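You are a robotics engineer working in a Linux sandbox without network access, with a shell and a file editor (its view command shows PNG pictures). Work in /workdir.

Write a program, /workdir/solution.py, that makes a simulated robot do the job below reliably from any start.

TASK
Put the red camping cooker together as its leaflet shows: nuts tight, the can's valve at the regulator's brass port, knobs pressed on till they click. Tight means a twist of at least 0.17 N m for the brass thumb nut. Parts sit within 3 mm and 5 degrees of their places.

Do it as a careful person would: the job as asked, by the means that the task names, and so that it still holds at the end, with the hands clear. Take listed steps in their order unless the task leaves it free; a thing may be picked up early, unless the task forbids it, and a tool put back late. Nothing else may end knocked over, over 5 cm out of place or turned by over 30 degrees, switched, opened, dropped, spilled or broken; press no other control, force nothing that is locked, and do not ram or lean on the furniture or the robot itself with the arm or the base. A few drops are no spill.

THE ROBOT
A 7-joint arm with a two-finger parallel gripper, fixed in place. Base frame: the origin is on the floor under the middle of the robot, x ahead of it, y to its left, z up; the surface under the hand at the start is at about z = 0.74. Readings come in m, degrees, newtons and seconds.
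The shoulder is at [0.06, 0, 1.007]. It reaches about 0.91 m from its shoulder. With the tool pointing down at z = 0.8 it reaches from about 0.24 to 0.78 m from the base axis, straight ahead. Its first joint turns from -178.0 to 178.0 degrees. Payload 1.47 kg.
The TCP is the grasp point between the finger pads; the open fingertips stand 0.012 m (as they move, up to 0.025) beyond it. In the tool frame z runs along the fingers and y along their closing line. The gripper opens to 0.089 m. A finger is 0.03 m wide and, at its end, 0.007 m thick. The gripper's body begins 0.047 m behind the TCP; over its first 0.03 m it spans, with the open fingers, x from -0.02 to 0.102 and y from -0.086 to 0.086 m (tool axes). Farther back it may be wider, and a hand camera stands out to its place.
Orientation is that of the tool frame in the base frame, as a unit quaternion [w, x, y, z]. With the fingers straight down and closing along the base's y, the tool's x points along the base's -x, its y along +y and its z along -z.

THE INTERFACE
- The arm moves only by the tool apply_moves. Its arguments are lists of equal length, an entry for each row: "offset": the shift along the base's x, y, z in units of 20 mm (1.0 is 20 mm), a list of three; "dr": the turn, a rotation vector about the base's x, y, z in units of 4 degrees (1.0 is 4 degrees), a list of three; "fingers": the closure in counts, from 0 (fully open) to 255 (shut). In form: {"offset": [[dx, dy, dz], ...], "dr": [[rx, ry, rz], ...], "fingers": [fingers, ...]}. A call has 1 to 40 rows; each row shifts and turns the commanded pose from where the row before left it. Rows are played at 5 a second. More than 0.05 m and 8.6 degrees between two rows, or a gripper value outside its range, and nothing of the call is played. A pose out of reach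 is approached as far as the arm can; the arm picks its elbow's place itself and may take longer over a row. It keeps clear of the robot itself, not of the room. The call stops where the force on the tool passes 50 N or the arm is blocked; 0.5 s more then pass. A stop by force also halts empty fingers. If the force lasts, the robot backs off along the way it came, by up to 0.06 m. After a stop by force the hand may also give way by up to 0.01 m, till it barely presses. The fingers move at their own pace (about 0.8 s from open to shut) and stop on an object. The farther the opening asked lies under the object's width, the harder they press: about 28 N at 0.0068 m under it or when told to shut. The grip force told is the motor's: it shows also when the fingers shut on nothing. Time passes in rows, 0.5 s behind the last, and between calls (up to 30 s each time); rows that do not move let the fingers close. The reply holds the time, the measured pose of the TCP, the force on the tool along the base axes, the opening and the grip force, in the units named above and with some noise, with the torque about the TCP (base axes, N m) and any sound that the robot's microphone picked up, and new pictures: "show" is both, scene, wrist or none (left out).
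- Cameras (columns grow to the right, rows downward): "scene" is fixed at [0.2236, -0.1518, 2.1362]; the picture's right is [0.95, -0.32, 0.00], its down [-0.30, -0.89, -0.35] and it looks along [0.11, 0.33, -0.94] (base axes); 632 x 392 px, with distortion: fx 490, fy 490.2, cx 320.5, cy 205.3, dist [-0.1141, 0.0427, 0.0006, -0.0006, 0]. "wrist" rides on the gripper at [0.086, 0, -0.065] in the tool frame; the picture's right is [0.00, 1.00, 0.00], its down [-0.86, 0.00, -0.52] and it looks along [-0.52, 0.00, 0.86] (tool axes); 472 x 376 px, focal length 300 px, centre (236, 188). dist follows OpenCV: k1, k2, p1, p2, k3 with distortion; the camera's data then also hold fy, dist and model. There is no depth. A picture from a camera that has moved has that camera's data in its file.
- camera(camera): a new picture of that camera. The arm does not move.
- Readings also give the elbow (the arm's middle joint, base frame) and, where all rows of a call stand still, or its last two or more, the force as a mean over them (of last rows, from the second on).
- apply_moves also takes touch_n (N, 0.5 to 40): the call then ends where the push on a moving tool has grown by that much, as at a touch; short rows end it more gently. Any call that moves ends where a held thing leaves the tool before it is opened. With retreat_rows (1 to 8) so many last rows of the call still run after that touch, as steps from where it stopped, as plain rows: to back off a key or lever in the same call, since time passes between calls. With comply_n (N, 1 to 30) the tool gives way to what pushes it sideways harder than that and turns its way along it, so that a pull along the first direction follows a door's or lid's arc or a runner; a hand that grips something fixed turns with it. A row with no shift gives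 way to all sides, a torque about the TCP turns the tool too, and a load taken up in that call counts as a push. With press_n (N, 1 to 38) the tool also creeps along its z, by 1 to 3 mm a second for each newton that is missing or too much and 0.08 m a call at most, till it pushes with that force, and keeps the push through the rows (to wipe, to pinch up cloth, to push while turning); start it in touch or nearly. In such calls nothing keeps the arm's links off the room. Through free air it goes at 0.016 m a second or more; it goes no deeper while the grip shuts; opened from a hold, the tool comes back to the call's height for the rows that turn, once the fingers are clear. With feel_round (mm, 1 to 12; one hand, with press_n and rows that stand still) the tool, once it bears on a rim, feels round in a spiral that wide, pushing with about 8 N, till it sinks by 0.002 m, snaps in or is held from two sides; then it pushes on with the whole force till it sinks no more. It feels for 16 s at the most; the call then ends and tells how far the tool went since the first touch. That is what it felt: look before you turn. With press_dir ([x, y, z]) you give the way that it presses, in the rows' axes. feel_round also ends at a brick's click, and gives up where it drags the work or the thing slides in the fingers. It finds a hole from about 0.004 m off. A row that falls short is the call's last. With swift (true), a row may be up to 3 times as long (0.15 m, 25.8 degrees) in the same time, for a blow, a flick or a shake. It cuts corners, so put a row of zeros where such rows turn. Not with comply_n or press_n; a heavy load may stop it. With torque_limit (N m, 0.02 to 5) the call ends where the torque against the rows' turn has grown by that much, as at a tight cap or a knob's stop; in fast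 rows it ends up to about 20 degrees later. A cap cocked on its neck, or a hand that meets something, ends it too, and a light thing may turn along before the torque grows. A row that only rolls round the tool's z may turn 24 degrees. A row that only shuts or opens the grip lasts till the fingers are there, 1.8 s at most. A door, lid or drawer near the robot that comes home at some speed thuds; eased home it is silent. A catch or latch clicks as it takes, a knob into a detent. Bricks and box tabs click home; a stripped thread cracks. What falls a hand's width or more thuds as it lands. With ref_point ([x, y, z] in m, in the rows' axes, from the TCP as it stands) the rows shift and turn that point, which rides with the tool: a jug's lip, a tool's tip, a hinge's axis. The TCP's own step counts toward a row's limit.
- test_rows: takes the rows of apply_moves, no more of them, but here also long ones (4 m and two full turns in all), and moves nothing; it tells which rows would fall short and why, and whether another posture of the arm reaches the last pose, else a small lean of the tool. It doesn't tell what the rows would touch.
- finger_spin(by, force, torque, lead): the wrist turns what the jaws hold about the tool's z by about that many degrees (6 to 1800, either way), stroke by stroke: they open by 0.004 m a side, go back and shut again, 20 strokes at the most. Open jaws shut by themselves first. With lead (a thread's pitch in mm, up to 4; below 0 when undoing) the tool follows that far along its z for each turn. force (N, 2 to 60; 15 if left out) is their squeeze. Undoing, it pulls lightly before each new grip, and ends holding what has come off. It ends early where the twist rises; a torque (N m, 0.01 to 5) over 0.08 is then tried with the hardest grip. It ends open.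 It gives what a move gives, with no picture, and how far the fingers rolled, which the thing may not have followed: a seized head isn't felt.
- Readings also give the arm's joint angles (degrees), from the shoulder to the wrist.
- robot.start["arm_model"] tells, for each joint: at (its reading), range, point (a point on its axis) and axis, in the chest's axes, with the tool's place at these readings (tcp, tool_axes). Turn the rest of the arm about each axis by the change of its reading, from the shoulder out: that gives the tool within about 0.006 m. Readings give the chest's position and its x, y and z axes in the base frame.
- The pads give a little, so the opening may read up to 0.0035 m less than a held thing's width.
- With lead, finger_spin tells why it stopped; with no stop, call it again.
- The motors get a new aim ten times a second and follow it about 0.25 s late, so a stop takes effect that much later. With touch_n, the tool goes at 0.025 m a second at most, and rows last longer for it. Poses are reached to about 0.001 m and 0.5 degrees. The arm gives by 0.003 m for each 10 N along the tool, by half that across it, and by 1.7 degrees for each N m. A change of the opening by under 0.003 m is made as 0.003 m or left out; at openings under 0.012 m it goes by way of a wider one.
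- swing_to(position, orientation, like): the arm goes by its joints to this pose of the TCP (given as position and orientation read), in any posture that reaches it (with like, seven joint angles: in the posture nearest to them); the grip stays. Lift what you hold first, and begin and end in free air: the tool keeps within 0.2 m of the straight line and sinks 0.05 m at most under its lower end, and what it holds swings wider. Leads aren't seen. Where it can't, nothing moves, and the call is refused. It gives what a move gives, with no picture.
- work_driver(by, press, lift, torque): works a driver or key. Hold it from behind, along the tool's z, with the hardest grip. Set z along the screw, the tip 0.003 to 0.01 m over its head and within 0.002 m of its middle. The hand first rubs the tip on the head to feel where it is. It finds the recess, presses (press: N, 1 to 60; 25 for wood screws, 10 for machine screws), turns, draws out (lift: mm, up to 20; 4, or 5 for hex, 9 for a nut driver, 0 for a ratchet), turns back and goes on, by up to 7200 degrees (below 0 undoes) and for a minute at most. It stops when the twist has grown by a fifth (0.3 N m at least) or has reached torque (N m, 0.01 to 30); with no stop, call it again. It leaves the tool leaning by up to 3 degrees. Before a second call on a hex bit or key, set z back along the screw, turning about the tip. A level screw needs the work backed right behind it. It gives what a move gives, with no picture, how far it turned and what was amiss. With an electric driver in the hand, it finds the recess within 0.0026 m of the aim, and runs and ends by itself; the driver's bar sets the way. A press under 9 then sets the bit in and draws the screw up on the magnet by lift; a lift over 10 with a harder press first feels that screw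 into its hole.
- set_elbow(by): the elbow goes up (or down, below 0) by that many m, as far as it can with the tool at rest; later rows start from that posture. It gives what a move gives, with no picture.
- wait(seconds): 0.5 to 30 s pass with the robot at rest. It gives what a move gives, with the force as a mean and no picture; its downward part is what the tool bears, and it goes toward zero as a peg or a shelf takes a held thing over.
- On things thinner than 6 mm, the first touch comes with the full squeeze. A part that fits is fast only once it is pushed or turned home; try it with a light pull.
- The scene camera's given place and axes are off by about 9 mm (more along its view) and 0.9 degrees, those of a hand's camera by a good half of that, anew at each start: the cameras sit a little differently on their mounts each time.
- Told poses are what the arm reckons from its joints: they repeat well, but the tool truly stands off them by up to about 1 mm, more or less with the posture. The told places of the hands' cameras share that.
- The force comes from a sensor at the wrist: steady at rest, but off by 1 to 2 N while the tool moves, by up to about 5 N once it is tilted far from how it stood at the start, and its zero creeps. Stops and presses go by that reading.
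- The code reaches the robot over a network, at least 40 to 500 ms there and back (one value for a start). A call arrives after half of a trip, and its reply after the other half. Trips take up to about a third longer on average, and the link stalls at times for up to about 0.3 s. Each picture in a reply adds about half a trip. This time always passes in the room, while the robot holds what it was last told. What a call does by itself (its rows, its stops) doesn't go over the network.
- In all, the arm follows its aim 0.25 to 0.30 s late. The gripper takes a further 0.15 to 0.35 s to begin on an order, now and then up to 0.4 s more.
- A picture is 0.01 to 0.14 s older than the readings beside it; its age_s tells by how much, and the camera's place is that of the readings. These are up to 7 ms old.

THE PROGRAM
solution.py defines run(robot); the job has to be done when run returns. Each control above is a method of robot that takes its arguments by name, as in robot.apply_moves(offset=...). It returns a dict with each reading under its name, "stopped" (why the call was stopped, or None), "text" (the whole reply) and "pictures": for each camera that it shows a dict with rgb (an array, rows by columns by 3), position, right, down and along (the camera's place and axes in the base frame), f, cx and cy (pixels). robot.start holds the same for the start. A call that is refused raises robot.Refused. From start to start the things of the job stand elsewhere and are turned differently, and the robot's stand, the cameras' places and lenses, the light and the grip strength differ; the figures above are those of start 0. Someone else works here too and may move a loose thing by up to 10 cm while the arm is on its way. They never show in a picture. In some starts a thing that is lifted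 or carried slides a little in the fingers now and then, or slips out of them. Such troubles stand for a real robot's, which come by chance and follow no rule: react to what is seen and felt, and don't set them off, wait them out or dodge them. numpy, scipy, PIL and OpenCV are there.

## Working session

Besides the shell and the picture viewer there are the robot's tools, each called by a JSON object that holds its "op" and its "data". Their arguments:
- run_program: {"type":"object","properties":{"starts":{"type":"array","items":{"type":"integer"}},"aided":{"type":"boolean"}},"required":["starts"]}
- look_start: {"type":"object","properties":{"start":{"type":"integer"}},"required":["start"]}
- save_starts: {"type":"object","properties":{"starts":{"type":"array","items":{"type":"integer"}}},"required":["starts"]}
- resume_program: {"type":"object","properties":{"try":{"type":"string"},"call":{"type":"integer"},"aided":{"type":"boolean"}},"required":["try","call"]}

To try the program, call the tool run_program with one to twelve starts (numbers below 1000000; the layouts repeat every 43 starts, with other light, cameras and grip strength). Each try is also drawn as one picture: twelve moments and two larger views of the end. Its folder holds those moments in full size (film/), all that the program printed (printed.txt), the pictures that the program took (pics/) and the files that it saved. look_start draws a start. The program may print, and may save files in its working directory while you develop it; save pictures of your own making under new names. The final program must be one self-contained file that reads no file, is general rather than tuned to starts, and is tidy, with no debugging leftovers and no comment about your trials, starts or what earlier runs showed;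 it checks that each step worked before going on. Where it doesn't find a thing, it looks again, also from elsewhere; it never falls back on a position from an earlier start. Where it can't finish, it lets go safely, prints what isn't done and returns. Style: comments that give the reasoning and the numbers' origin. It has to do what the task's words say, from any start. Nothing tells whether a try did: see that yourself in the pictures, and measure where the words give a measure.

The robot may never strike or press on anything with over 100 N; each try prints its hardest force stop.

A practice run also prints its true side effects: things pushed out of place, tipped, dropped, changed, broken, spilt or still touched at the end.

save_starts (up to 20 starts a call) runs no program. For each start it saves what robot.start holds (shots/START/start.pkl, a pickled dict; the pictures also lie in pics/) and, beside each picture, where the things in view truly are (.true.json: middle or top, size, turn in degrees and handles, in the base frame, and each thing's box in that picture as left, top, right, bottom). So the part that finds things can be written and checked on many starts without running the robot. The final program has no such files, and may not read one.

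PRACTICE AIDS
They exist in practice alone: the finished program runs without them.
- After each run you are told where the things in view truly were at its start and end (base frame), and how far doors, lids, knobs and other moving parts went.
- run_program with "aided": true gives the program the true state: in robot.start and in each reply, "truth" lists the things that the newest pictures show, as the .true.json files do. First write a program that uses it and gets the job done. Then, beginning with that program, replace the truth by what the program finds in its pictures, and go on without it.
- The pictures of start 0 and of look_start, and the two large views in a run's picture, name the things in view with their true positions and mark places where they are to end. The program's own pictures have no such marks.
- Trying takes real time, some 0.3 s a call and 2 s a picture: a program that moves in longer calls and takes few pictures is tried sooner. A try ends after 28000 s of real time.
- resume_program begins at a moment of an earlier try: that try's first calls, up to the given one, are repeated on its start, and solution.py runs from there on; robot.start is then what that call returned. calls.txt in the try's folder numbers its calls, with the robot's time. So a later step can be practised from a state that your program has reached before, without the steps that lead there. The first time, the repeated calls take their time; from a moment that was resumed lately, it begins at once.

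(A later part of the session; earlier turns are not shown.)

```bash
cd /workdir && cat dev/p4_vision.py dev/p7_search.py
```

```text
# ---------------------------------------------------------------- seeing

# Middle and half width of the hue, least and most saturation, and most value of each colour.
COLOURS = {"red": (0, 14, 0.5, 1, 9), "orange": (22, 11, 0.55, 1, 9), "brass": (45, 15, 0.35, 1, 9),
           "wood": (36, 14, 0.2, 0.8, 9), "blue": (220, 25, 0.4, 1, 9), "black": (0, 180, 0, 0.6, 0.4),
           "grey": (0, 180, 0, 0.3, 9), "any": (0, 180, 0, 9, 9)}


def sample(image, uv):
    uv = uv.astype(np.float32)
    return cv2.remap(image, uv[..., 0], uv[..., 1], cv2.INTER_LINEAR)


def edge_field(image, floor=None):
    """Per pixel (cos, sin) of twice the edge normal's angle: length 1 on an edge, 0 off it.

    Doubling the angle makes light-on-dark and dark-on-light the same, which matters because
    the metal parts are now darker, now brighter than the table.  Also gives the floor, the
    squared contrast that counts as half an edge.
    """
    gx, gy = cv2.Sobel(image, -1, 1, 0, scale=1 / 8), cv2.Sobel(image, -1, 0, 1, scale=1 / 8)
    xx, yy, xy = (gx * gx).sum(2), (gy * gy).sum(2), (gx * gy).sum(2)
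    floor = floor or 12.0 + 6.0 * float(np.median(xx + yy))     # well above the picture's grain
    return np.dstack([xx - yy, 2 * xy]) / (xx + yy + floor)[..., None], floor


def camera_pose(picture):
    pose = shift(1000 * np.array(picture["position"]))
    axes = np.array([picture["right"], picture["down"], picture["along"]]).T
    pose[:3, :3] = Rotation.from_matrix(axes).as_matrix()
    return pose


class View:
    """A pinhole picture, the pose of its camera, and the fingers that stand in it."""

    def __init__(self, picture, pose, tool=None, gap=None):
        rgb = picture["rgb"]
        self.f, self.centre = picture["f"], np.array([picture["cx"], picture["cy"]])
        if "dist" in picture:
            lens = np.array([[self.f, 0, picture["cx"]], [0, picture["fy"], picture["cy"]], [0, 0, 1]])
            plain = lens.copy()
            plain[1, 1] = self.f
            rgb = cv2.undistort(rgb, lens, np.asarray(picture["dist"], float), None, plain)
        self.image = cv2.GaussianBlur(rgb.astype(np.float32), (0, 0), 0.7)
        self.field, self.floor = edge_field(self.image)
        self.pose, self.tool, self.gap = pose, tool, gap

    @cached_property
    def hsv(self):
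        """Hue, saturation and value, balanced so that the brightest pale surface is white."""
        pixels = self.image[::4, ::4].reshape(-1, 3)
        darkest = pixels.min(1)
        low, high = np.percentile(darkest, (75, 95))
        white = np.median(pixels[(darkest >= low) & (darkest <= high)], axis=0)
        return cv2.cvtColor(self.image / white, cv2.COLOR_RGB2HSV)

    def painted(self, colour):
        hue, saturation, value = self.hsv.transpose(2, 0, 1)
        middle, width, least, most, brightest = COLOURS[colour]
        return ((np.abs(wrap(hue - middle)) <= width) & (saturation >= least) & (saturation <= most)
                & (value <= brightest))

    def on_level(self, uv, z):
        """Where the rays of these pixels meet the height z."""
        rays = np.c_[(uv - self.centre) / self.f, np.ones(len(uv))] @ self.pose[:3, :3].T
        return self.pose[:3, 3] + rays * (z - self.pose[2, 3]) / np.minimum(rays[:, 2:], -1e-3)

    def project(self, points):
        p = carry(inverse(self.pose), points)
        return self.centre + self.f * p[..., :2] / np.maximum(p[..., 2:], 1.0)

    def shows(self, points, blockers=()):
        """Which points lie in the picture, hidden neither by the fingers nor by the blockers."""
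        uv = self.project(points)
        seen = ((uv > 3) & (uv < np.array(self.image.shape[1::-1]) - 4)).all(1)
        fingers = [] if self.tool is None else [(finger_shape(round(self.gap)), self.tool)]
        for shape, pose in list(blockers) + fingers:
            back = inverse(pose)
            seen[seen] = ~shape.hides(carry(back, points[seen]), carry(back, self.pose[:3, 3]))
        return seen

    def edges(self, shape, pose, blockers=()):
        """The shape's edges that this view should show, in the shape's frame."""
        points, tangents = shape.edges(carry(inverse(pose), self.pose[:3, 3]))
        seen = self.shows(carry(pose, points), blockers)
        return points[seen], tangents[seen]

    def normals(self, points, tangents):
        """Pixels of edge points (base frame) and the edges' unit normals in the picture."""
        uv = self.project(points)
        along = self.project(points + 0.2 * tangents) - uv
        along /= np.linalg.norm(along, axis=-1, keepdims=True) + 1e-9
        return uv, along[..., ::-1] * (-1, 1)

    def match(self, points, tangents, pose, reach):
        """Look up to reach pixels to either side of each edge point for the picture's own edge.

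        Gives its offset, its weight, the point in camera axes, and how the predicted offset
        grows as that point moves.
        """
        world = carry(pose, points)
        uv, normal = self.normals(world, tangents @ pose[:3, :3].T)
        steps = span(reach + 1, 0.5)
        profile = sample(self.image, uv[:, None] + normal[:, None] * steps[:, None])
        slope = np.linalg.norm(profile[:, 2:] - profile[:, :-2], axis=2)
        before, peak, after, steps = slope[:, :-2], slope[:, 1:-1], slope[:, 2:], steps[2:-2]
        merit = np.sqrt(peak) * ((peak >= before) & (peak > after)) * np.exp(-(steps / reach) ** 2)
        best = np.arange(len(uv)), merit.argmax(1)
        bend = np.minimum(before[best] - 2 * peak[best] + after[best], -1e-6)
        offset = steps[best[1]] + np.clip(0.25 * (before[best] - after[best]) / bend, -0.25, 0.25)
        weight = (merit[best] > 0) * peak[best] ** 2 / (peak[best] ** 2 + 60)
        p = carry(inverse(self.pose), world)
        gain = np.c_[normal, -(normal * p[:, :2]).sum(1) / p[:, 2]] * self.f / p[:, 2:]
        return offset, weight, p, gain


def sweep(views, shape, poses, blockers=()):
    """Mean agreement (-1 to 1) of the pictures' edges with the shape at each of the poses.

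    The poses lie close together, so the edges in sight are those of the middle one.
    """
    poses = np.asarray(poses)
    total, count = np.zeros(len(poses)), 8      # so that a few edges that agree by chance count little
    for view in views:
        points, tangents = view.edges(shape, poses[len(poses) // 2], blockers)
        skip = len(points) // 250 + 1
        points, tangents = points[::skip], tangents[::skip]
        if len(points) == 0:
            continue
        for start in range(0, len(poses), 1000):
            some = poses[start:start + 1000]
            turns = some[:, :3, :3].transpose(0, 2, 1)
            uv, n = view.normals(points @ turns + some[:, None, :3, 3], tangents @ turns)
            seen = sample(view.field, uv)
            agree = seen[..., 0] * (n[..., 0] ** 2 - n[..., 1] ** 2) + seen[..., 1] * 2 * n[..., 0] * n[..., 1]
            total[start:start + 1000] += agree.sum(1)
        count += len(points)
    return total / count


def best_of(views, shape, poses, blockers=()):
    """The middle one of the poses, unless another agrees clearly better with the views."""
    scores = sweep(views, shape, poses, blockers)
    scores[len(poses) // 2] += 0.1
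    return poses[scores.argmax()]


def nearby(pose, reach, step, yaws=(0,)):
    """Poses on a level grid round the given one, which comes in the middle of the list."""
    return np.array([shift(x, y, 0) @ shift(pose[:3, 3]) @ turn("z", a) @ shift(-pose[:3, 3]) @ pose
                     for a in yaws for x in span(reach, step) for y in span(reach, step)])


def twist_rows(points, gain):
    """Rows of a Jacobian for a small shift (mm) and turn (degrees) of the points' frame."""
    return np.c_[gain, np.radians(np.cross(points, gain))]


def fit(views, shape, pose, spread, blockers=(), frame=None, reaches=(3, 2, 1.5, 1.5)):
    """Move the pose until the shape's edges lie on those in the views (robust Gauss-Newton).

    spread is how far it may be off in each of the six freedoms of frame, which by default has
    the base's axes and lies at the thing.  Also gives the share of its edges that were found.
    """
    frame = shift(pose[:3, 3]) if frame is None else frame
    stiffness = np.diag(1 / np.maximum(spread, 1e-4) ** 2)
    edges = [(view, *view.edges(shape, pose, blockers)) for view in views]
    edges = [e for e in edges if len(e[1])]
    change, fitted, found = np.zeros(6), pose, [0.0]
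    for reach in reaches if edges else ():
        normal, pull, found = stiffness.copy(), -stiffness @ change, []
        for view, points, tangents in edges:
            offset, weight, _, gain = view.match(points, tangents, fitted, reach)
            found.extend((weight > 0.25) & (np.abs(offset) < 0.9))
            weight = weight / (1 + (3 * offset / reach) ** 2)
            rows = twist_rows(carry(inverse(frame) @ fitted, points), gain @ view.pose[:3, :3].T @ frame[:3, :3])
            normal += rows.T @ (rows * weight[:, None])
            pull += rows.T @ (weight * offset)
        change = change + np.linalg.solve(normal, pull)
        fitted = frame @ screw(change) @ inverse(frame) @ pose
    return fitted, float(np.mean(found))


def level(xy, yaw=0.0, z=0.0):
    """The spread of a thing that stands flat."""
    return np.array([xy, xy, z, 0, 0, yaw])


def sharpen(views, kind, pose, reach, blockers=()):
    """From a pose within reach mm to the fitted one; also gives how well the edges agree there."""
    spins = not kind.is_round(pose)
    while reach > 1:
        step = max(1.0, reach / 4)
        poses = nearby(pose, reach, step, np.degrees(span(reach, step) / kind.shape.radius) if spins else (0,))
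        pose, reach = poses[sweep(views, kind.shape, poses, blockers).argmax()], step
    pose, _ = fit(views, kind.shape, pose, level(2, 2 * spins), blockers)
    return pose, float(sweep(views, kind.shape, [pose], blockers)[0])


def calibrate(views, mount, pose):
    """Fit the hand camera's mount and the cooker's pose together to views from several sides.

    Turning the hand turns the mount's error with it while the cooker stays, which tells the two
    apart.  The first rounds go by where each view alone sees the cooker, up to 25 mm off; the
    others by the edges themselves.  Also gives the share of the edges that were found.
    """
    sighted = []
    for view in views:
        poses = nearby(pose, 26, 2, (-1.5, 0, 1.5))
        own = poses[sweep([view], COOKER.shape, poses).argmax()]
        own, _ = fit([view], COOKER.shape, own, np.array([3, 3, 8, 1, 1, 1]), reaches=(8, 6, 5, 4, 3, 2, 1.5))
        sighted.append(inverse(view.pose) @ own)
    # The spreads are the stated error of the mount, and those of a cooker flat on the table.
    stiffness = np.diag(1 / np.array([6, 6, 6, 0.7, 0.7, 0.7, 20, 20, 3, 1e-4, 1e-4, 5]) ** 2)
    change, start = np.zeros(12), (mount, pose)
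    for stage, reach in enumerate((40, 15, 6, 4, 3, 2, 1.5, 1.5)):
        normal, pull, found = stiffness.copy(), -stiffness @ change, []
        for view, own in zip(views, sighted):
            points, tangents = view.edges(COOKER.shape, pose)
            if len(points):
                offset, weight, p, gain = view.match(points, tangents, pose, reach)
                if stage < 3:
                    offset, weight = (gain * (carry(own, points) - p)).sum(1), np.ones(len(p))
                found.extend((weight > 0.25) & (np.abs(offset) < 0.9))
                weight = weight / (1 + (3 * offset / reach) ** 2)
                rows = np.c_[-twist_rows(p, gain), twist_rows(points, gain @ view.pose[:3, :3].T @ pose[:3, :3])]
                normal += rows.T @ (rows * weight[:, None])
                pull += rows.T @ (weight * offset)
        change += np.linalg.solve(normal, pull)
        mount, pose = start[0] @ screw(change[:6]), start[1] @ screw(change[6:])
        for view in views:
            view.pose = view.tool @ mount
    return mount, pose, float(np.mean(found))


# ---------------------------------------------------------------- searching

class Plan:
    """The views' edges laid on level planes and averaged: a plan of the place, height by height.

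    An edge that truly lies at a plane's height falls on the same spot from every view, while
    edges at other heights smear out.
    """
    CELL = 1.5

    def __init__(self, views, frame, half_x, half_y, hiders=()):
        self.views, self.size = views, (int(2 * half_x / self.CELL), int(2 * half_y / self.CELL))
        self.corner = frame @ shift(-half_x, -half_y, 0)
        self.masks, self.levels = [], {}
        for view in views:
            mask = np.zeros(view.image.shape[:2], np.uint8)
            mask[3:-3, 3:-3] = 1
            clouds = [carry(t.pose, t.kind.shape.points) for t in hiders]
            if view.tool is not None:
                clouds += [carry(view.tool, box_corners([box])) for box in hand_boxes(round(view.gap))[[0, 1, 4, 5]]]
            for cloud in clouds:
                cv2.fillConvexPoly(mask, cv2.convexHull(view.project(cloud).clip(-9e3, 9e3).astype(np.int32)), 0)
            self.masks.append(cv2.erode(mask, np.ones((5, 5))))

    def flatten(self, z, layer):
        """The mean over the views of layer(view, warp), where warp lays a picture on the height z."""
        total, count = 0.0, np.float32(0.5)
        for view, mask in zip(self.views, self.masks):
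            to_camera = (inverse(view.pose) @ self.corner @ shift(0, 0, z))[:3, [0, 1, 3]]
            lens = np.array([[view.f, 0, view.centre[0]], [0, view.f, view.centre[1]], [0, 0, 1]])
            warp = partial(cv2.warpPerspective, M=lens @ to_camera * (self.CELL, self.CELL, 1), dsize=self.size,
                           flags=cv2.INTER_LINEAR | cv2.WARP_INVERSE_MAP)
            seen = warp(mask)[..., None]
            total, count = total + seen * layer(view, warp), count + seen
        return total / count

    def level(self, z):
        if z not in self.levels:
            self.levels[z] = self.flatten(z, lambda view, warp: edge_field(warp(view.image), view.floor)[0])
        return self.levels[z]

    def candidates(self, kind, rest, count, yaws=None, taken=()):
        """The likeliest poses of a thing that rests so, off the places of the things in taken.

        Big things are sought on a coarser plan, so that steps of 4 degrees do for all sizes.
        """
        points, tangents = kind.shape.edges(carry(inverse(rest), (0, 0, 5000)))
        points, tangents = carry(rest, points), tangents @ rest[:3, :3].T
        flat = np.flatnonzero(np.abs(tangents[:, 2]) < 0.3)
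        flat = flat[np.linspace(0, len(flat) - 1, min(len(flat), 90)).astype(int)]
        points, tangents = points[flat], tangents[flat]
        radius = np.hypot(points[:, 0], points[:, 1]).max()
        coarser = int(max(1, radius / 25 / self.CELL + 0.5))
        cell, rim = coarser * self.CELL, int(radius / coarser / self.CELL) + 2
        heights, width, height = 4 * np.round(points[:, 2] / 4), self.size[0] // coarser, self.size[1] // coarser
        fields = {z: np.pad(cv2.resize(self.level(z)[:height * coarser, :width * coarser], (width, height),
                                       interpolation=cv2.INTER_AREA).transpose(2, 0, 1),
                            ((0, 0), (rim, rim), (rim, rim))) for z in set(heights)}
        if yaws is None:
            yaws = [0] if kind.is_round(rest) else range(0, 360, 4)
        best, best_yaw = np.full((height, width), -1, np.float32), np.zeros((height, width))
        for yaw in yaws:
            score = np.zeros_like(best)
            cells = np.round(carry(turn("z", yaw), points) / cell).astype(int) + rim
            angles = 2 * (np.arctan2(tangents[:, 1], tangents[:, 0]) + np.radians(yaw + 90))
            for (x, y, _), angle, z in zip(cells, angles, heights):
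                for channel, share in zip(fields[z], (np.cos(angle), np.sin(angle))):
                    score = cv2.scaleAdd(channel[y:y + height, x:x + width], share, score)
            best_yaw[score > best] = yaw
            best = np.maximum(best, score)
        paint = self.flatten(np.median(heights), lambda view, warp: warp(np.float32(view.painted(kind.colour)))[..., None])
        best *= np.minimum(1, 0.3 + 8 * cv2.blur(cv2.resize(paint, (width, height)), (2 * rim - 3,) * 2))
        for thing in taken:
            outline = carry(inverse(self.corner) @ thing.pose, thing.kind.shape.points)[:, :2] / cell
            outline = cv2.convexHull(outline.round().astype(np.int32))
            cv2.fillConvexPoly(best, outline, -1)
            cv2.polylines(best, [outline], True, -1, int(14 / cell) + 1)    # no part is narrower than this
        poses = []
        for _ in range(count):
            y, x = np.unravel_index(best.argmax(), best.shape)
            place = np.array([x, y]) * cell + (cell - self.CELL) / 2
            poses.append(self.corner @ upright(*place, 0, best_yaw[y, x]) @ rest)
            cv2.circle(best, (int(x), int(y)), max(4, rim // 4), -1, -1)
        return poses, cell


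def tint(views, kind, pose, blockers=()):
    """The share of a thing's surface in sight that has its colour."""
    skin = kind.shape.skin[len(kind.shape.points):]
    skin, hits = skin[::len(skin) // 150 + 1], []
    for view in views if kind.colour != "any" else ():
        facing = carry(pose, skin[~kind.shape.hides(skin, carry(inverse(pose), view.pose[:3, 3]))])
        u, v = view.project(facing[view.shows(facing, blockers)]).round().astype(int).T
        hits.extend(view.painted(kind.colour)[v, u])
    return float(np.mean(hits)) if hits else 1.0


def sighting(plan, kind, rest, known, yaws=None):
    """The best fit of a thing that rests so, and its merit from 0 to 1: its edges, if its colour is there."""
    poses, cell = plan.candidates(kind, rest, 5, yaws, known)
    found = []
    for pose in poses:
        blockers = hiding(known, pose)
        pose, edges = sharpen(plan.views, kind, pose, 1.5 * cell, blockers)
        # Only small marks tell the plate's quarter turns apart, and the regulator's half turns.
        if kind is DRIP_PLATE:
            turns = [pose, pose @ turn("z", 90)]
            pose = max(turns, key=lambda p: sweep(plan.views, stud_holes_shape(), [p], blockers)[0])
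        elif kind is REGULATOR and lean_of(pose) < 1:
            turned = sharpen(plan.views, kind, pose @ turn("z", 180), 3, blockers)
            pose, edges = max((pose, edges), turned, key=lambda f: f[1])
        found.append((pose, edges * min(1, 0.3 + 7 * tint(plan.views, kind, pose, blockers))))
    return max(found, key=lambda f: f[1])


def hiding(things, pose):
    """Shapes and poses of those things that stand near enough to hide something at this pose."""
    return [(t.kind.shape, t.pose) for t in things
            if np.linalg.norm(t.pose[:3, 3] - pose[:3, 3]) < 110 + 1.3 * t.kind.shape.radius]


def aim(eye, target, roll=0.0):
    """The tool pose that has the camera at eye look at target; at roll 0 it is on the hand's far side."""
    along = (target - eye) / np.linalg.norm(target - eye)
    right = np.cross(along, turn("z", heading(eye) + roll)[:3, 0])
    right /= np.linalg.norm(right)
    camera = shift(eye)
    camera[:3, :3] = np.array([right, np.cross(along, right), along]).T
    return camera @ inverse(MOUNT)


def reddest_spot(view):
    """Where, within the arm's reach, the view shows the most red at about the cooker's height."""
    spots = view.on_level(np.argwhere(view.painted("red"))[:, ::-1], TABLE + 60)
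    spots = spots[np.hypot(spots[:, 0], spots[:, 1]) < 900]
    spots = spots[::len(spots) // 600 + 1]
    if len(spots) < 20:
        return None
    near = np.linalg.norm(spots[:, None] - spots, axis=2) < 150
    return spots[near[near.sum(1).argmax()]].mean(0)
```

```bash
cd /workdir && cat dev/p5_arm.py dev/p6_room.py
```

```text
# ---------------------------------------------------------------- the hand and the arm

OPEN = 88.8
DOWN = turn("x", 180)
MOUNT = shift(86, 0, -65) @ turn("y", -31.11) @ turn("z", 90)    # the hand camera as it is stated
# Narrower than the joints' ranges: with its elbow stretched to under 50 degrees the arm is so
# near its reach that it misses poses by centimetres, and behind it stands its own mast.
LOWEST = np.array([-170, -32, -170, 50, -165, -85, -168])
HIGHEST = np.array([170, 110, 170, 175, 165, 165, 168])


class Trouble(Exception):
    """A step did not work out."""


class NoWay(Trouble):
    """A pose is out of reach or the way to it is blocked."""


class Stuck(Trouble):
    """A step did not work out, and doing it again would not help."""


def tip_depth(gap):
    """How far the fingertips stand beyond the TCP: they swing on links 55 mm long."""
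    return float(np.sqrt(55 ** 2 - (gap / 2 - 8.9) ** 2) - 30)


@cache
def hand_boxes(gap):
    """Boxes (low corner, high corner) round the hand, in the tool frame."""
    g, t = gap / 2, tip_depth(gap)
    finger = [((-16, g, t - 45), (16, g + 6.5, t)),             # pad
              ((-14, g, t - 45), (14, g + 12, t - 16)),         # rib
              ((-17, g, t - 62), (17, g + 24, t - 39)),         # knuckle
              ((-20, g, -90), (20, g + 42, t - 58))]            # links
    other = [((x0, -y1, z0), (x1, -y0, z1)) for (x0, y0, z0), (x1, y1, z1) in finger]
    body = [((-20, -g, -80), (20, g, -47)), ((-54, -62, -150), (54, 62, -78)),
            ((66, -22, -90), (104, 22, -47)), ((30, -12, -150), (90, 12, -80))]
    return np.array(finger + other + body, float)


@cache
def finger_shape(gap):
    """The fingers as they hide things from the hand camera, with a rim of 1 mm for their blur."""
    s = Shape()
    for (x0, y0, z0), (x1, y1, z1) in hand_boxes(gap)[[0, 1, 2, 4, 5, 6]]:
        s.block(x0 - 1, x1 + 1, y0 - 0.5, y1 + 0.5, z0, z1 + 1, edges="")
    return s


class Arm:
    """The robot's controls in mm and 4x4 poses, and its kinematics."""

    def __init__(self, robot):
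        self.robot = robot
        model, chest = robot.start["arm_model"], np.array(robot.start["chest position"])
        self.rest = np.array(model["at"])
        self.pivots = 1000 * (np.array(model["point"]) + chest)
        self.axes = np.array(model["axis"]) / np.linalg.norm(model["axis"], axis=1, keepdims=True)
        self.rest_tool = shift(1000 * (np.array(model["tcp"]) + chest))
        self.rest_tool[:3, :3] = Rotation.from_matrix(np.array(model["tool_axes"]).T).as_matrix()
        self.mount = MOUNT
        self.opening = OPEN
        self.clicked = False
        self.read(robot.start)

    def forward(self, joints):
        """Tool poses, joint pivots and joint axes for rows of joint angles."""
        turns = self.axes * np.radians(joints - self.rest)[..., None]
        turns = Rotation.from_rotvec(turns.reshape(-1, 3)).as_matrix().reshape(-1, 7, 3, 3)
        link = np.tile(np.eye(4), (len(joints), 1, 1))
        step, pivots, axes = link.copy(), [], []
        for i in range(7):
            pivots.append(link[:, :3, :3] @ self.pivots[i] + link[:, :3, 3])
            axes.append(link[:, :3, :3] @ self.axes[i])
            step[:, :3, :3], step[:, :3, 3] = turns[:, i], self.pivots[i] - turns[:, i] @ self.pivots[i]
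            link = link @ step
        return link @ self.rest_tool, np.stack(pivots, 1), np.stack(axes, 1)

    def solve(self, poses, swivel=0.0):
        """Elbow-up joint angles for tool poses, with the third joint held at swivel.

        Also gives the degrees left to the nearest joint limit, below 0 where out of reach.
        """
        poses, free = np.asarray(poses), [0, 1, 3, 4, 5, 6]
        wrist = poses[:, :3, 3] - 250 * poses[:, :3, 2] - self.pivots[0]
        joints = np.tile([0, 10, swivel, 100, 0, 80, 0.0], (len(poses), 1))
        joints[:, 0] = np.degrees(np.arctan2(wrist[:, 1], wrist[:, 0])) - 0.8 * swivel
        joints[:, 6] = joints[:, 0] - np.degrees(np.arctan2(poses[:, 0, 1], -poses[:, 1, 1]))
        for _ in range(16):
            tool, pivots, axes = self.forward(joints)
            twist = Rotation.from_matrix(poses[:, :3, :3] @ tool[:, :3, :3].transpose(0, 2, 1)).as_rotvec()
            error = np.c_[poses[:, :3, 3] - tool[:, :3, 3], 300 * twist]
            rows = np.concatenate([np.cross(axes, tool[:, None, :3, 3] - pivots), 300 * axes], 2)[:, free]
            step = np.degrees(np.linalg.solve(rows @ rows.transpose(0, 2, 1) + 100 * np.eye(6),
                                              rows @ error[..., None])[..., 0])
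            joints[:, free] += step * np.minimum(1, 25 / (np.abs(step).max(1, keepdims=True) + 1e-9))
        joints = wrap(joints)
        margin = np.minimum(joints - LOWEST, HIGHEST - joints).min(1)
        return joints, np.where(np.linalg.norm(error, axis=1) < 0.5, margin, -99.0)

    def read(self, reply):
        self.reply = reply
        self.tool = shift(1000 * np.array(reply["position"]))
        self.tool[:3, :3] = Rotation.from_quat(np.roll(reply["orientation"], -1)).as_matrix()
        self.joints = np.array(reply["joint angles"], float)
        self.gap = 1000 * reply["finger_gap"]
        self.force = np.array(reply.get("mean force", reply["wrist_force"]), float)
        self.clicked |= "snap" in str(reply.get("heard"))
        note("heard", reply.get("heard"))
        return reply["stopped"]

    def move(self, goal=None, step=25.0, still=0, **options):
        """Go straight to the goal in rows of at most step mm; tells why it stopped, if it did."""
        goal = self.tool if goal is None else goal
        way = goal[:3, 3] - self.tool[:3, 3]
        twist = Rotation.from_matrix(goal[:3, :3] @ self.tool[:3, :3].T).as_rotvec(degrees=True)
        n = int(min(40 - still, max(1, np.ceil(np.linalg.norm(way) / step), np.ceil(np.linalg.norm(twist) / 6))))
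        closure = round(float(np.clip(255 * (1 - self.opening / OPEN), 0, 255)))
        return self.read(self.robot.apply_moves(
            offset=[(way / n / 20).tolist()] * n + [[0, 0, 0]] * still,
            dr=[(twist / n / 4).tolist()] * n + [[0, 0, 0]] * still,
            fingers=[closure] * (n + still), **options))

    def swing(self, joints):
        pose = self.forward(joints[None])[0][0]
        try:
            stopped = self.read(self.robot.swing_to(
                position=(pose[:3, 3] / 1000).tolist(), like=joints.tolist(),
                orientation=np.roll(Rotation.from_matrix(pose[:3, :3]).as_quat(), 1).tolist()))
        except self.robot.Refused as refusal:
            raise NoWay(f"the arm refused a swing: {refusal}") from refusal
        if stopped:
            raise Trouble(f"a swing was stopped: {stopped}")

    def fingers(self, opening):
        self.opening = opening
        self.move(still=2)

    def look(self):
        """A view from the hand camera.  Its stated axes are finer than the tool's quaternion."""
        picture = self.robot.camera(camera="wrist")["pictures"]["wrist"]
        tool = self.tool.copy()
        tool[:3, :3] = camera_pose(picture)[:3, :3] @ MOUNT[:3, :3].T
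        return View(picture, tool @ self.mount, tool, self.gap)


# ---------------------------------------------------------------- finding room to move

HOVER = 45.0                # from this far above a grip, the camera looks straight at the thing
SWIVELS = (0, 30, -30)      # the elbow off to one side gets the wrist's roll past its limit
LEANS = (0, 10, -10, 20, -20, 30, -30, 40, -40, 50, -50)


def box_corners(boxes):
    return np.array([[box[i][0], box[j][1], box[k][2]]
                     for box in boxes for i, j, k in itertools.product((0, 1), repeat=3)])


def hull(gap, load):
    """Corners of the boxes round the hand and its load, in the tool frame."""
    corners = box_corners(hand_boxes(round(gap)))
    return np.vstack([corners, carry(load[1], box_corners([load[0].box]))]) if load else corners


def box_distance(boxes, points):
    """How far, up to 30 mm, the nearest of the points lies outside the boxes; below 0 inside."""
    p = points[((points > boxes[:, 0].min(0) - 30) & (points < boxes[:, 1].max(0) + 30)).all(1)]
    x, y, z = np.abs(p.T[:, None] - boxes.mean(1).T[..., None]) - np.ptp(boxes, axis=1).T[..., None] / 2
    return np.maximum(np.maximum(x, y), z).min(initial=30)


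def folded(azimuth, roll):
    """Joint angles that hold the tool upright, high and near the base, clear of everything."""
    return np.array([azimuth, -10, 0, 115, 0, 75, roll], float)


def steps(start, end, most):
    """Joint angles from after start up to end, no joint turning by more than its entry of most at a time."""
    return np.linspace(start, end, int(np.abs((end - start) / most).max()) + 2)[1:]


def wide(width):
    """The opening on the way down to a thing."""
    return min(OPEN, width + 13)


def loose(width):
    """The opening that lets a thing go; the fingers make no change under 3 mm, nor below 12 mm."""
    return min(OPEN, max(width + 5, 13))


@dataclass(eq=False)
class Grip:
    hand: np.ndarray        # the tool's pose in the frame of the thing
    width: float
    cost: float
    swivel: float = 0


@cache
def usual_grips(kind, leans):
    """Grips on an upright thing; the tool leans about the line on which the jaws close.

    A leaning finger takes the thing near its low corner, which keeps that corner off the table.
    """
    return [Grip(shift(hold.tips) @ shift(0, 0, 7 * abs(np.sin(np.radians(lean)))) @ turn("z", jaw) @ DOWN
                 @ turn("y", lean) @ shift(8 * np.clip(lean / 20, -1, 1), 0, -tip_depth(hold.width)),
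                 hold.width, (lean / 12) ** 2 + rank)
            for lean in leans for rank, hold in enumerate(kind.holds) for jaw in hold.jaws]


def slanted_grips(kind, poses):
    """Grips that turn a fallen thing from one pose to the other.

    In both the jaws close level and the fingers, 30 mm wide, point down and end 1 mm off the
    ground.  Within that they get the pinch as far onto their pads as they can.
    """
    grips, side, grounds = [], span(15, 0.5), [kind.ground(pose) + 1 for pose in poses]
    for hold, lean, which in itertools.product(kind.pinches, range(-180, 180, 6), (0, 1)):
        frame = shift(hold.tips) @ turn("z", hold.jaws[which]) @ DOWN @ turn("y", lean)
        tools = [pose @ frame for pose in poses]
        if all(tool[2, 2] < -0.25 and abs(tool[2, 1]) < 0.1 for tool in tools):
            depth = np.min([(tool[2, 3] - ground + side * tool[2, 0] - 15 * abs(tool[2, 0])) / -tool[2, 2]
                            for tool, ground in zip(tools, grounds)], axis=0).clip(max=10)
            on_pad = np.minimum(depth, 16 - np.abs(side))
            i = on_pad.argmax()
            if on_pad[i] > 0.5:
                grips.append(Grip(frame @ shift(side[i], 0, depth[i] - tip_depth(hold.width)), hold.width,
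                                  sum((lean_of(tool) / 25) ** 2 for tool in tools) + 6 / on_pad[i]))
    return grips


def pair(grips, take, put):
    """The cheapest of the grips that both finders allow, as each of them gives it, or None."""
    best, best_cost = None, np.inf
    for grip in sorted(grips, key=lambda g: g.cost):
        first = grip.cost < best_cost and take(grip)
        second = first and grip.cost + first.cost < best_cost and put(grip)
        if second and grip.cost + first.cost + second.cost < best_cost:
            best, best_cost = (first, second), grip.cost + first.cost + second.cost
    return best


class Room:
    """What stands where, and how near the robot comes to it."""

    def __init__(self, arm):
        self.arm = arm
        self.things = []
        self.swivel = 0                     # that of the last route
        self.table = None
        self.walls = np.zeros((0, 4))       # rows n with n . (x, y, z, 1) = distance from a wall

    def set_table(self, pose):
        """The table stands in a corner, 20 mm from the walls; all three far sides count as walls."""
        self.table = pose
        sides = [(-1, 0, 0, TABLE_X + 20), (1, 0, 0, TABLE_X + 20), (0, -1, 0, TABLE_Y + 20)]
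        self.walls = np.array(sides) @ inverse(pose)

    def cloud(self, without=None, near=None):
        """Surface points of the things; near a pose, only those that a hand there could reach."""
        points = np.vstack([np.zeros((0, 3))] + [carry(t.pose, t.kind.shape.skin)
                                                 for t in self.things if t is not without])
        if near is not None:
            away, up = np.linalg.norm(points[:, :2] - near[:2, 3], axis=1), points[:, 2] - near[2, 3]
            points = points[(up > -12) & (away < 110 + 3 * np.maximum(up, 0))]
        return points

    def clearance(self, joints, gap, cloud, load=None):
        """The least distance, up to 30 mm, of hand, forearm and load (a shape and its pose in the tool frame).

        Walls count as 5 mm nearer, being known less well than the things.  To the pads the table
        counts as 6 mm farther, since its height is known best and they have to come close to it.
        """
        tools, pivots, _ = self.arm.forward(joints[None])
        tool, elbow, wrist = tools[0], pivots[0, 3], pivots[0, 5]
        least = box_distance(hand_boxes(round(gap)), carry(inverse(tool), cloud))
        if load:
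            shape, grip = load
            least = min(least, box_distance(shape.box[None], carry(inverse(tool @ grip), cloud)))
        corners = carry(tool, hull(gap, load))
        balls = np.vstack([carry(tool, [(0, 0, -190), (0, 0, -250)]), np.linspace(wrist, elbow, 5)])
        radii = np.array([55, 55, 90, 80, 70, 70, 80])
        high = cloud[cloud[:, 2] > balls[:, 2].min() - 120]
        least = min(least, (np.linalg.norm(high[:, None] - balls, axis=2) - radii).min(initial=30))
        for wall in self.walls:
            least = min(least, (corners @ wall[:3]).min() + wall[3] - 5,
                        (balls @ wall[:3] - radii).min() + wall[3] - 5)
        heights = corners[:, 2].reshape(-1, 8).min(1) - TABLE
        heights[[0, 4]] += 6
        return min(least, heights.min(), (balls[:, 2] - radii).min() - TABLE)

    def masked(self, point, eye):
        """Whether the cooker stands between the eye and the point."""
        back = inverse(self.things[0].pose)
        return bool(COOKER.shape.hides(carry(back, [point]), carry(back, eye))[0])

    def grip_finder(self, thing, pose, taking):
        """A function that gives the cheapest way to have a Grip on the thing at this pose, or None.

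        It chooses among the thing's equal turns and the elbow's swivels.  Costs grow as joint
        limits and obstacles come near, and the arm must also reach the pose HOVER higher.
        """
        kind, others = thing.kind, self.cloud(thing, pose)
        turns = kind.alike if lean_of(pose) < 30 else [np.eye(4)]

        @cache
        def cheapest(grip):
            checks = [(loose(grip.width), others)]
            if taking:
                checks = [(wide(grip.width), others), (grip.width, others),
                          (wide(grip.width), carry(pose, kind.shape.skin))]
            hands, options = np.array(turns) @ grip.hand, []
            for swivel in SWIVELS:
                joints, margin = self.arm.solve(np.vstack([pose @ hands, raised(pose, HOVER) @ hands]), swivel)
                margin = np.minimum(margin[:len(hands)], margin[len(hands):])
                options += [(12 / (margin[i] + 3) + abs(swivel) / 30 + (lean_of(turns[i]) / 20) ** 2
                             + abs(joints[i, 6]) / 500, i, swivel, joints[i])
                            for i in np.flatnonzero(margin > 0)]
            best, seen = None, set()
            for cost, i, swivel, joints in sorted(options, key=lambda option: option[0]):
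                if (best and cost + 0.3 > best.cost) or i in seen:
                    continue
                seen.add(i)
                least = min(self.clearance(joints, gap, cloud) for gap, cloud in checks)
                cost += max(0, 10 / max(least, 1e-3) - 2.5)
                if taking:
                    cost += 2 * self.masked(carry(pose @ hands[i], (0, 0, tip_depth(grip.width))),
                                            (pose @ hands[i] @ MOUNT)[:3, 3])
                cost += 3 * any(np.allclose(hands[i], hand) for hand in thing.tried)
                if least > 0.7 and (best is None or cost < best.cost):
                    best = Grip(hands[i], grip.width, cost, swivel)
            return best
        return cheapest

    def stopovers(self, thing, rest=np.eye(4)):
        """Poses on the table, in easy reach, that leave the most room round the thing when it rests so."""
        radius = thing.kind.shape.radius
        grid = np.array([(x, y, 0) for x in span(TABLE_X, 20) for y in span(TABLE_Y, 20)])
        spots = carry(self.table, grid)
        free = np.minimum(cKDTree(self.cloud(thing)[:, :2]).query(spots[:, :2])[0],
                          ((TABLE_X, TABLE_Y) - np.abs(grid[:, :2])).min(1) - 20) - radius
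        merit = np.minimum(free, 70) - 0.3 * np.maximum(np.abs(np.hypot(spots[:, 0], spots[:, 1]) - 520) - 100, 0)
        merit = np.where(free > 8, merit - 0.01 * np.linalg.norm(spots - thing.pose[:3, 3], axis=1), -np.inf)
        for _ in range(4):
            if merit.max() == -np.inf:
                return
            spot = spots[merit.argmax()]
            merit[np.linalg.norm(spots - spot, axis=1) < 100] = -np.inf
            for yaw in (0,) if thing.kind.is_round(rest) else (-90, 90, 0, 180):
                yield upright(*spot, heading(spot) + yaw) @ rest

    def way(self, thing, seat):
        """Grips to take the thing and to put it, and the stopover to put it at first, if one is needed.

        What stands very near, very far or by a wall cannot be taken as its seat needs it held.
        """
        kind = thing.kind
        if thing.pose[2, 2] < 0.75:
            return self.way_up(thing, seat)
        grips = usual_grips(kind, (0,) if kind is NUT else LEANS)       # a nut is spun about the tool's own axis
        take, put = self.grip_finder(thing, thing.pose, True), self.grip_finder(thing, seat, False)
        direct = pair(grips, take, put)
        if direct:
            return *direct, None
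        for spot in self.stopovers(thing):
            if pair(grips, self.grip_finder(thing, spot, True), put):
                first = pair(usual_grips(kind, LEANS), take, self.grip_finder(thing, spot, False))
                if first:
                    return *first, spot
        raise Stuck(f"there is no room to take the {kind.name} and put it in its place")

    def way_up(self, thing, seat):
        """The same for a fallen thing.  One grip turns it by a right angle, so upside down it takes two."""
        kind = thing.kind
        now = kind.lying(max(kind.falls, key=lambda fall: fall[2, :3] @ thing.pose[2, :3]))
        then = kind.lying(kind.falls[0]) if now[2, 2] < -0.5 else np.eye(4)
        # A pan arm would hardly stay standing on its thin foot, so it goes straight to its seat if it can.
        ends = [seat] * (kind is PAN_ARM) + list(self.stopovers(thing, then))
        puts = [self.grip_finder(thing, end, False) for end in ends]
        take, righting = self.grip_finder(thing, thing.pose, True), slanted_grips(kind, (now, then))
        for end, put in zip(ends, puts):
            found = pair(righting, take, put)
            if found:
                return *found, None if end is seat else end
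        # It points the wrong way for the slanted hand, so it is first laid elsewhere, turned.
        steep = sorted(slanted_grips(kind, (now, now)), key=lambda grip: grip.cost)[:24]
        for spot in self.stopovers(thing, now):
            again = self.grip_finder(thing, spot, True)
            if any(pair(righting, again, put) for put in puts[:5]):
                found = pair(steep, take, self.grip_finder(thing, spot, False))
                if found:
                    return *found, spot
        raise Stuck(f"there is no room to set the fallen {kind.name} upright")

    def aloft(self, tool, swivel, height, corners):
        """Joints with the hand and its load that high over the table, drawn in if out of reach."""
        rise = max(0.0, TABLE + height - carry(tool, corners)[:, 2].min())
        outward = np.r_[tool[:2, 3], 0] / np.linalg.norm(tool[:2, 3])
        pulls = (0, -15, 15, -30, 30, -60, 60, -100, 100, -150)
        joints, margin = self.arm.solve([shift(pull * outward) @ raised(tool, rise) for pull in pulls], swivel)
        return joints[np.argmax(margin > -3)] if (margin > -3).any() else None

    def route(self, goal, swivel, held=None, load=None):
        """Joint angles to swing through on the way to the goal: up, across as low as is clear, and down.

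        The least height, 75 mm, passes over any loose part, also one that has been moved unseen.
        A leg need not be roomier than its ends have to be: by the things below, by the walls aloft.
        """
        arm, cloud, corners = self.arm, self.cloud(held), hull(self.arm.gap, load)
        joints, margin = arm.solve([goal], swivel)
        start, end = arm.joints, joints[0]
        at_start, at_end = (self.clearance(q, arm.gap, cloud, load) for q in (start, end))
        if margin[0] < -5 or at_end < 0:
            raise NoWay("a pose is out of reach or there is no room at it")
        for ample, drawn_in, height in itertools.product((22, 8), (False, True), (75, 110, 150, 220, 300)):
            stops = [self.aloft(arm.tool, self.swivel, height, corners), self.aloft(goal, swivel, height, corners)]
            if any(q is None for q in stops):
                continue
            by_walls = min(self.clearance(q, arm.gap, cloud[:0], load) for q in stops)
            if drawn_in:
                stops[1:1] = [folded(q[0] + 0.8 * q[2], q[6]) for q in stops]
            legs = list(zip([start] + stops, stops + [end], [at_start] + [by_walls] * (len(stops) - 1) + [at_end]))
            if all(self.clearance(q, arm.gap, cloud, load) > min(ample, room - 2)
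                   for a, b, room in legs for q in steps(a, b, (2, 2, 3, 3, 6, 6, 12))):
                self.swivel = swivel
                # A swing may stray only 0.2 m from the straight line, so wide ones are split.
                return [q for a, b, _ in legs if np.abs(b - a).max() > 1 for q in steps(a, b, (55,) + (360,) * 6)]
        raise NoWay("there is no clear way for the arm")
```

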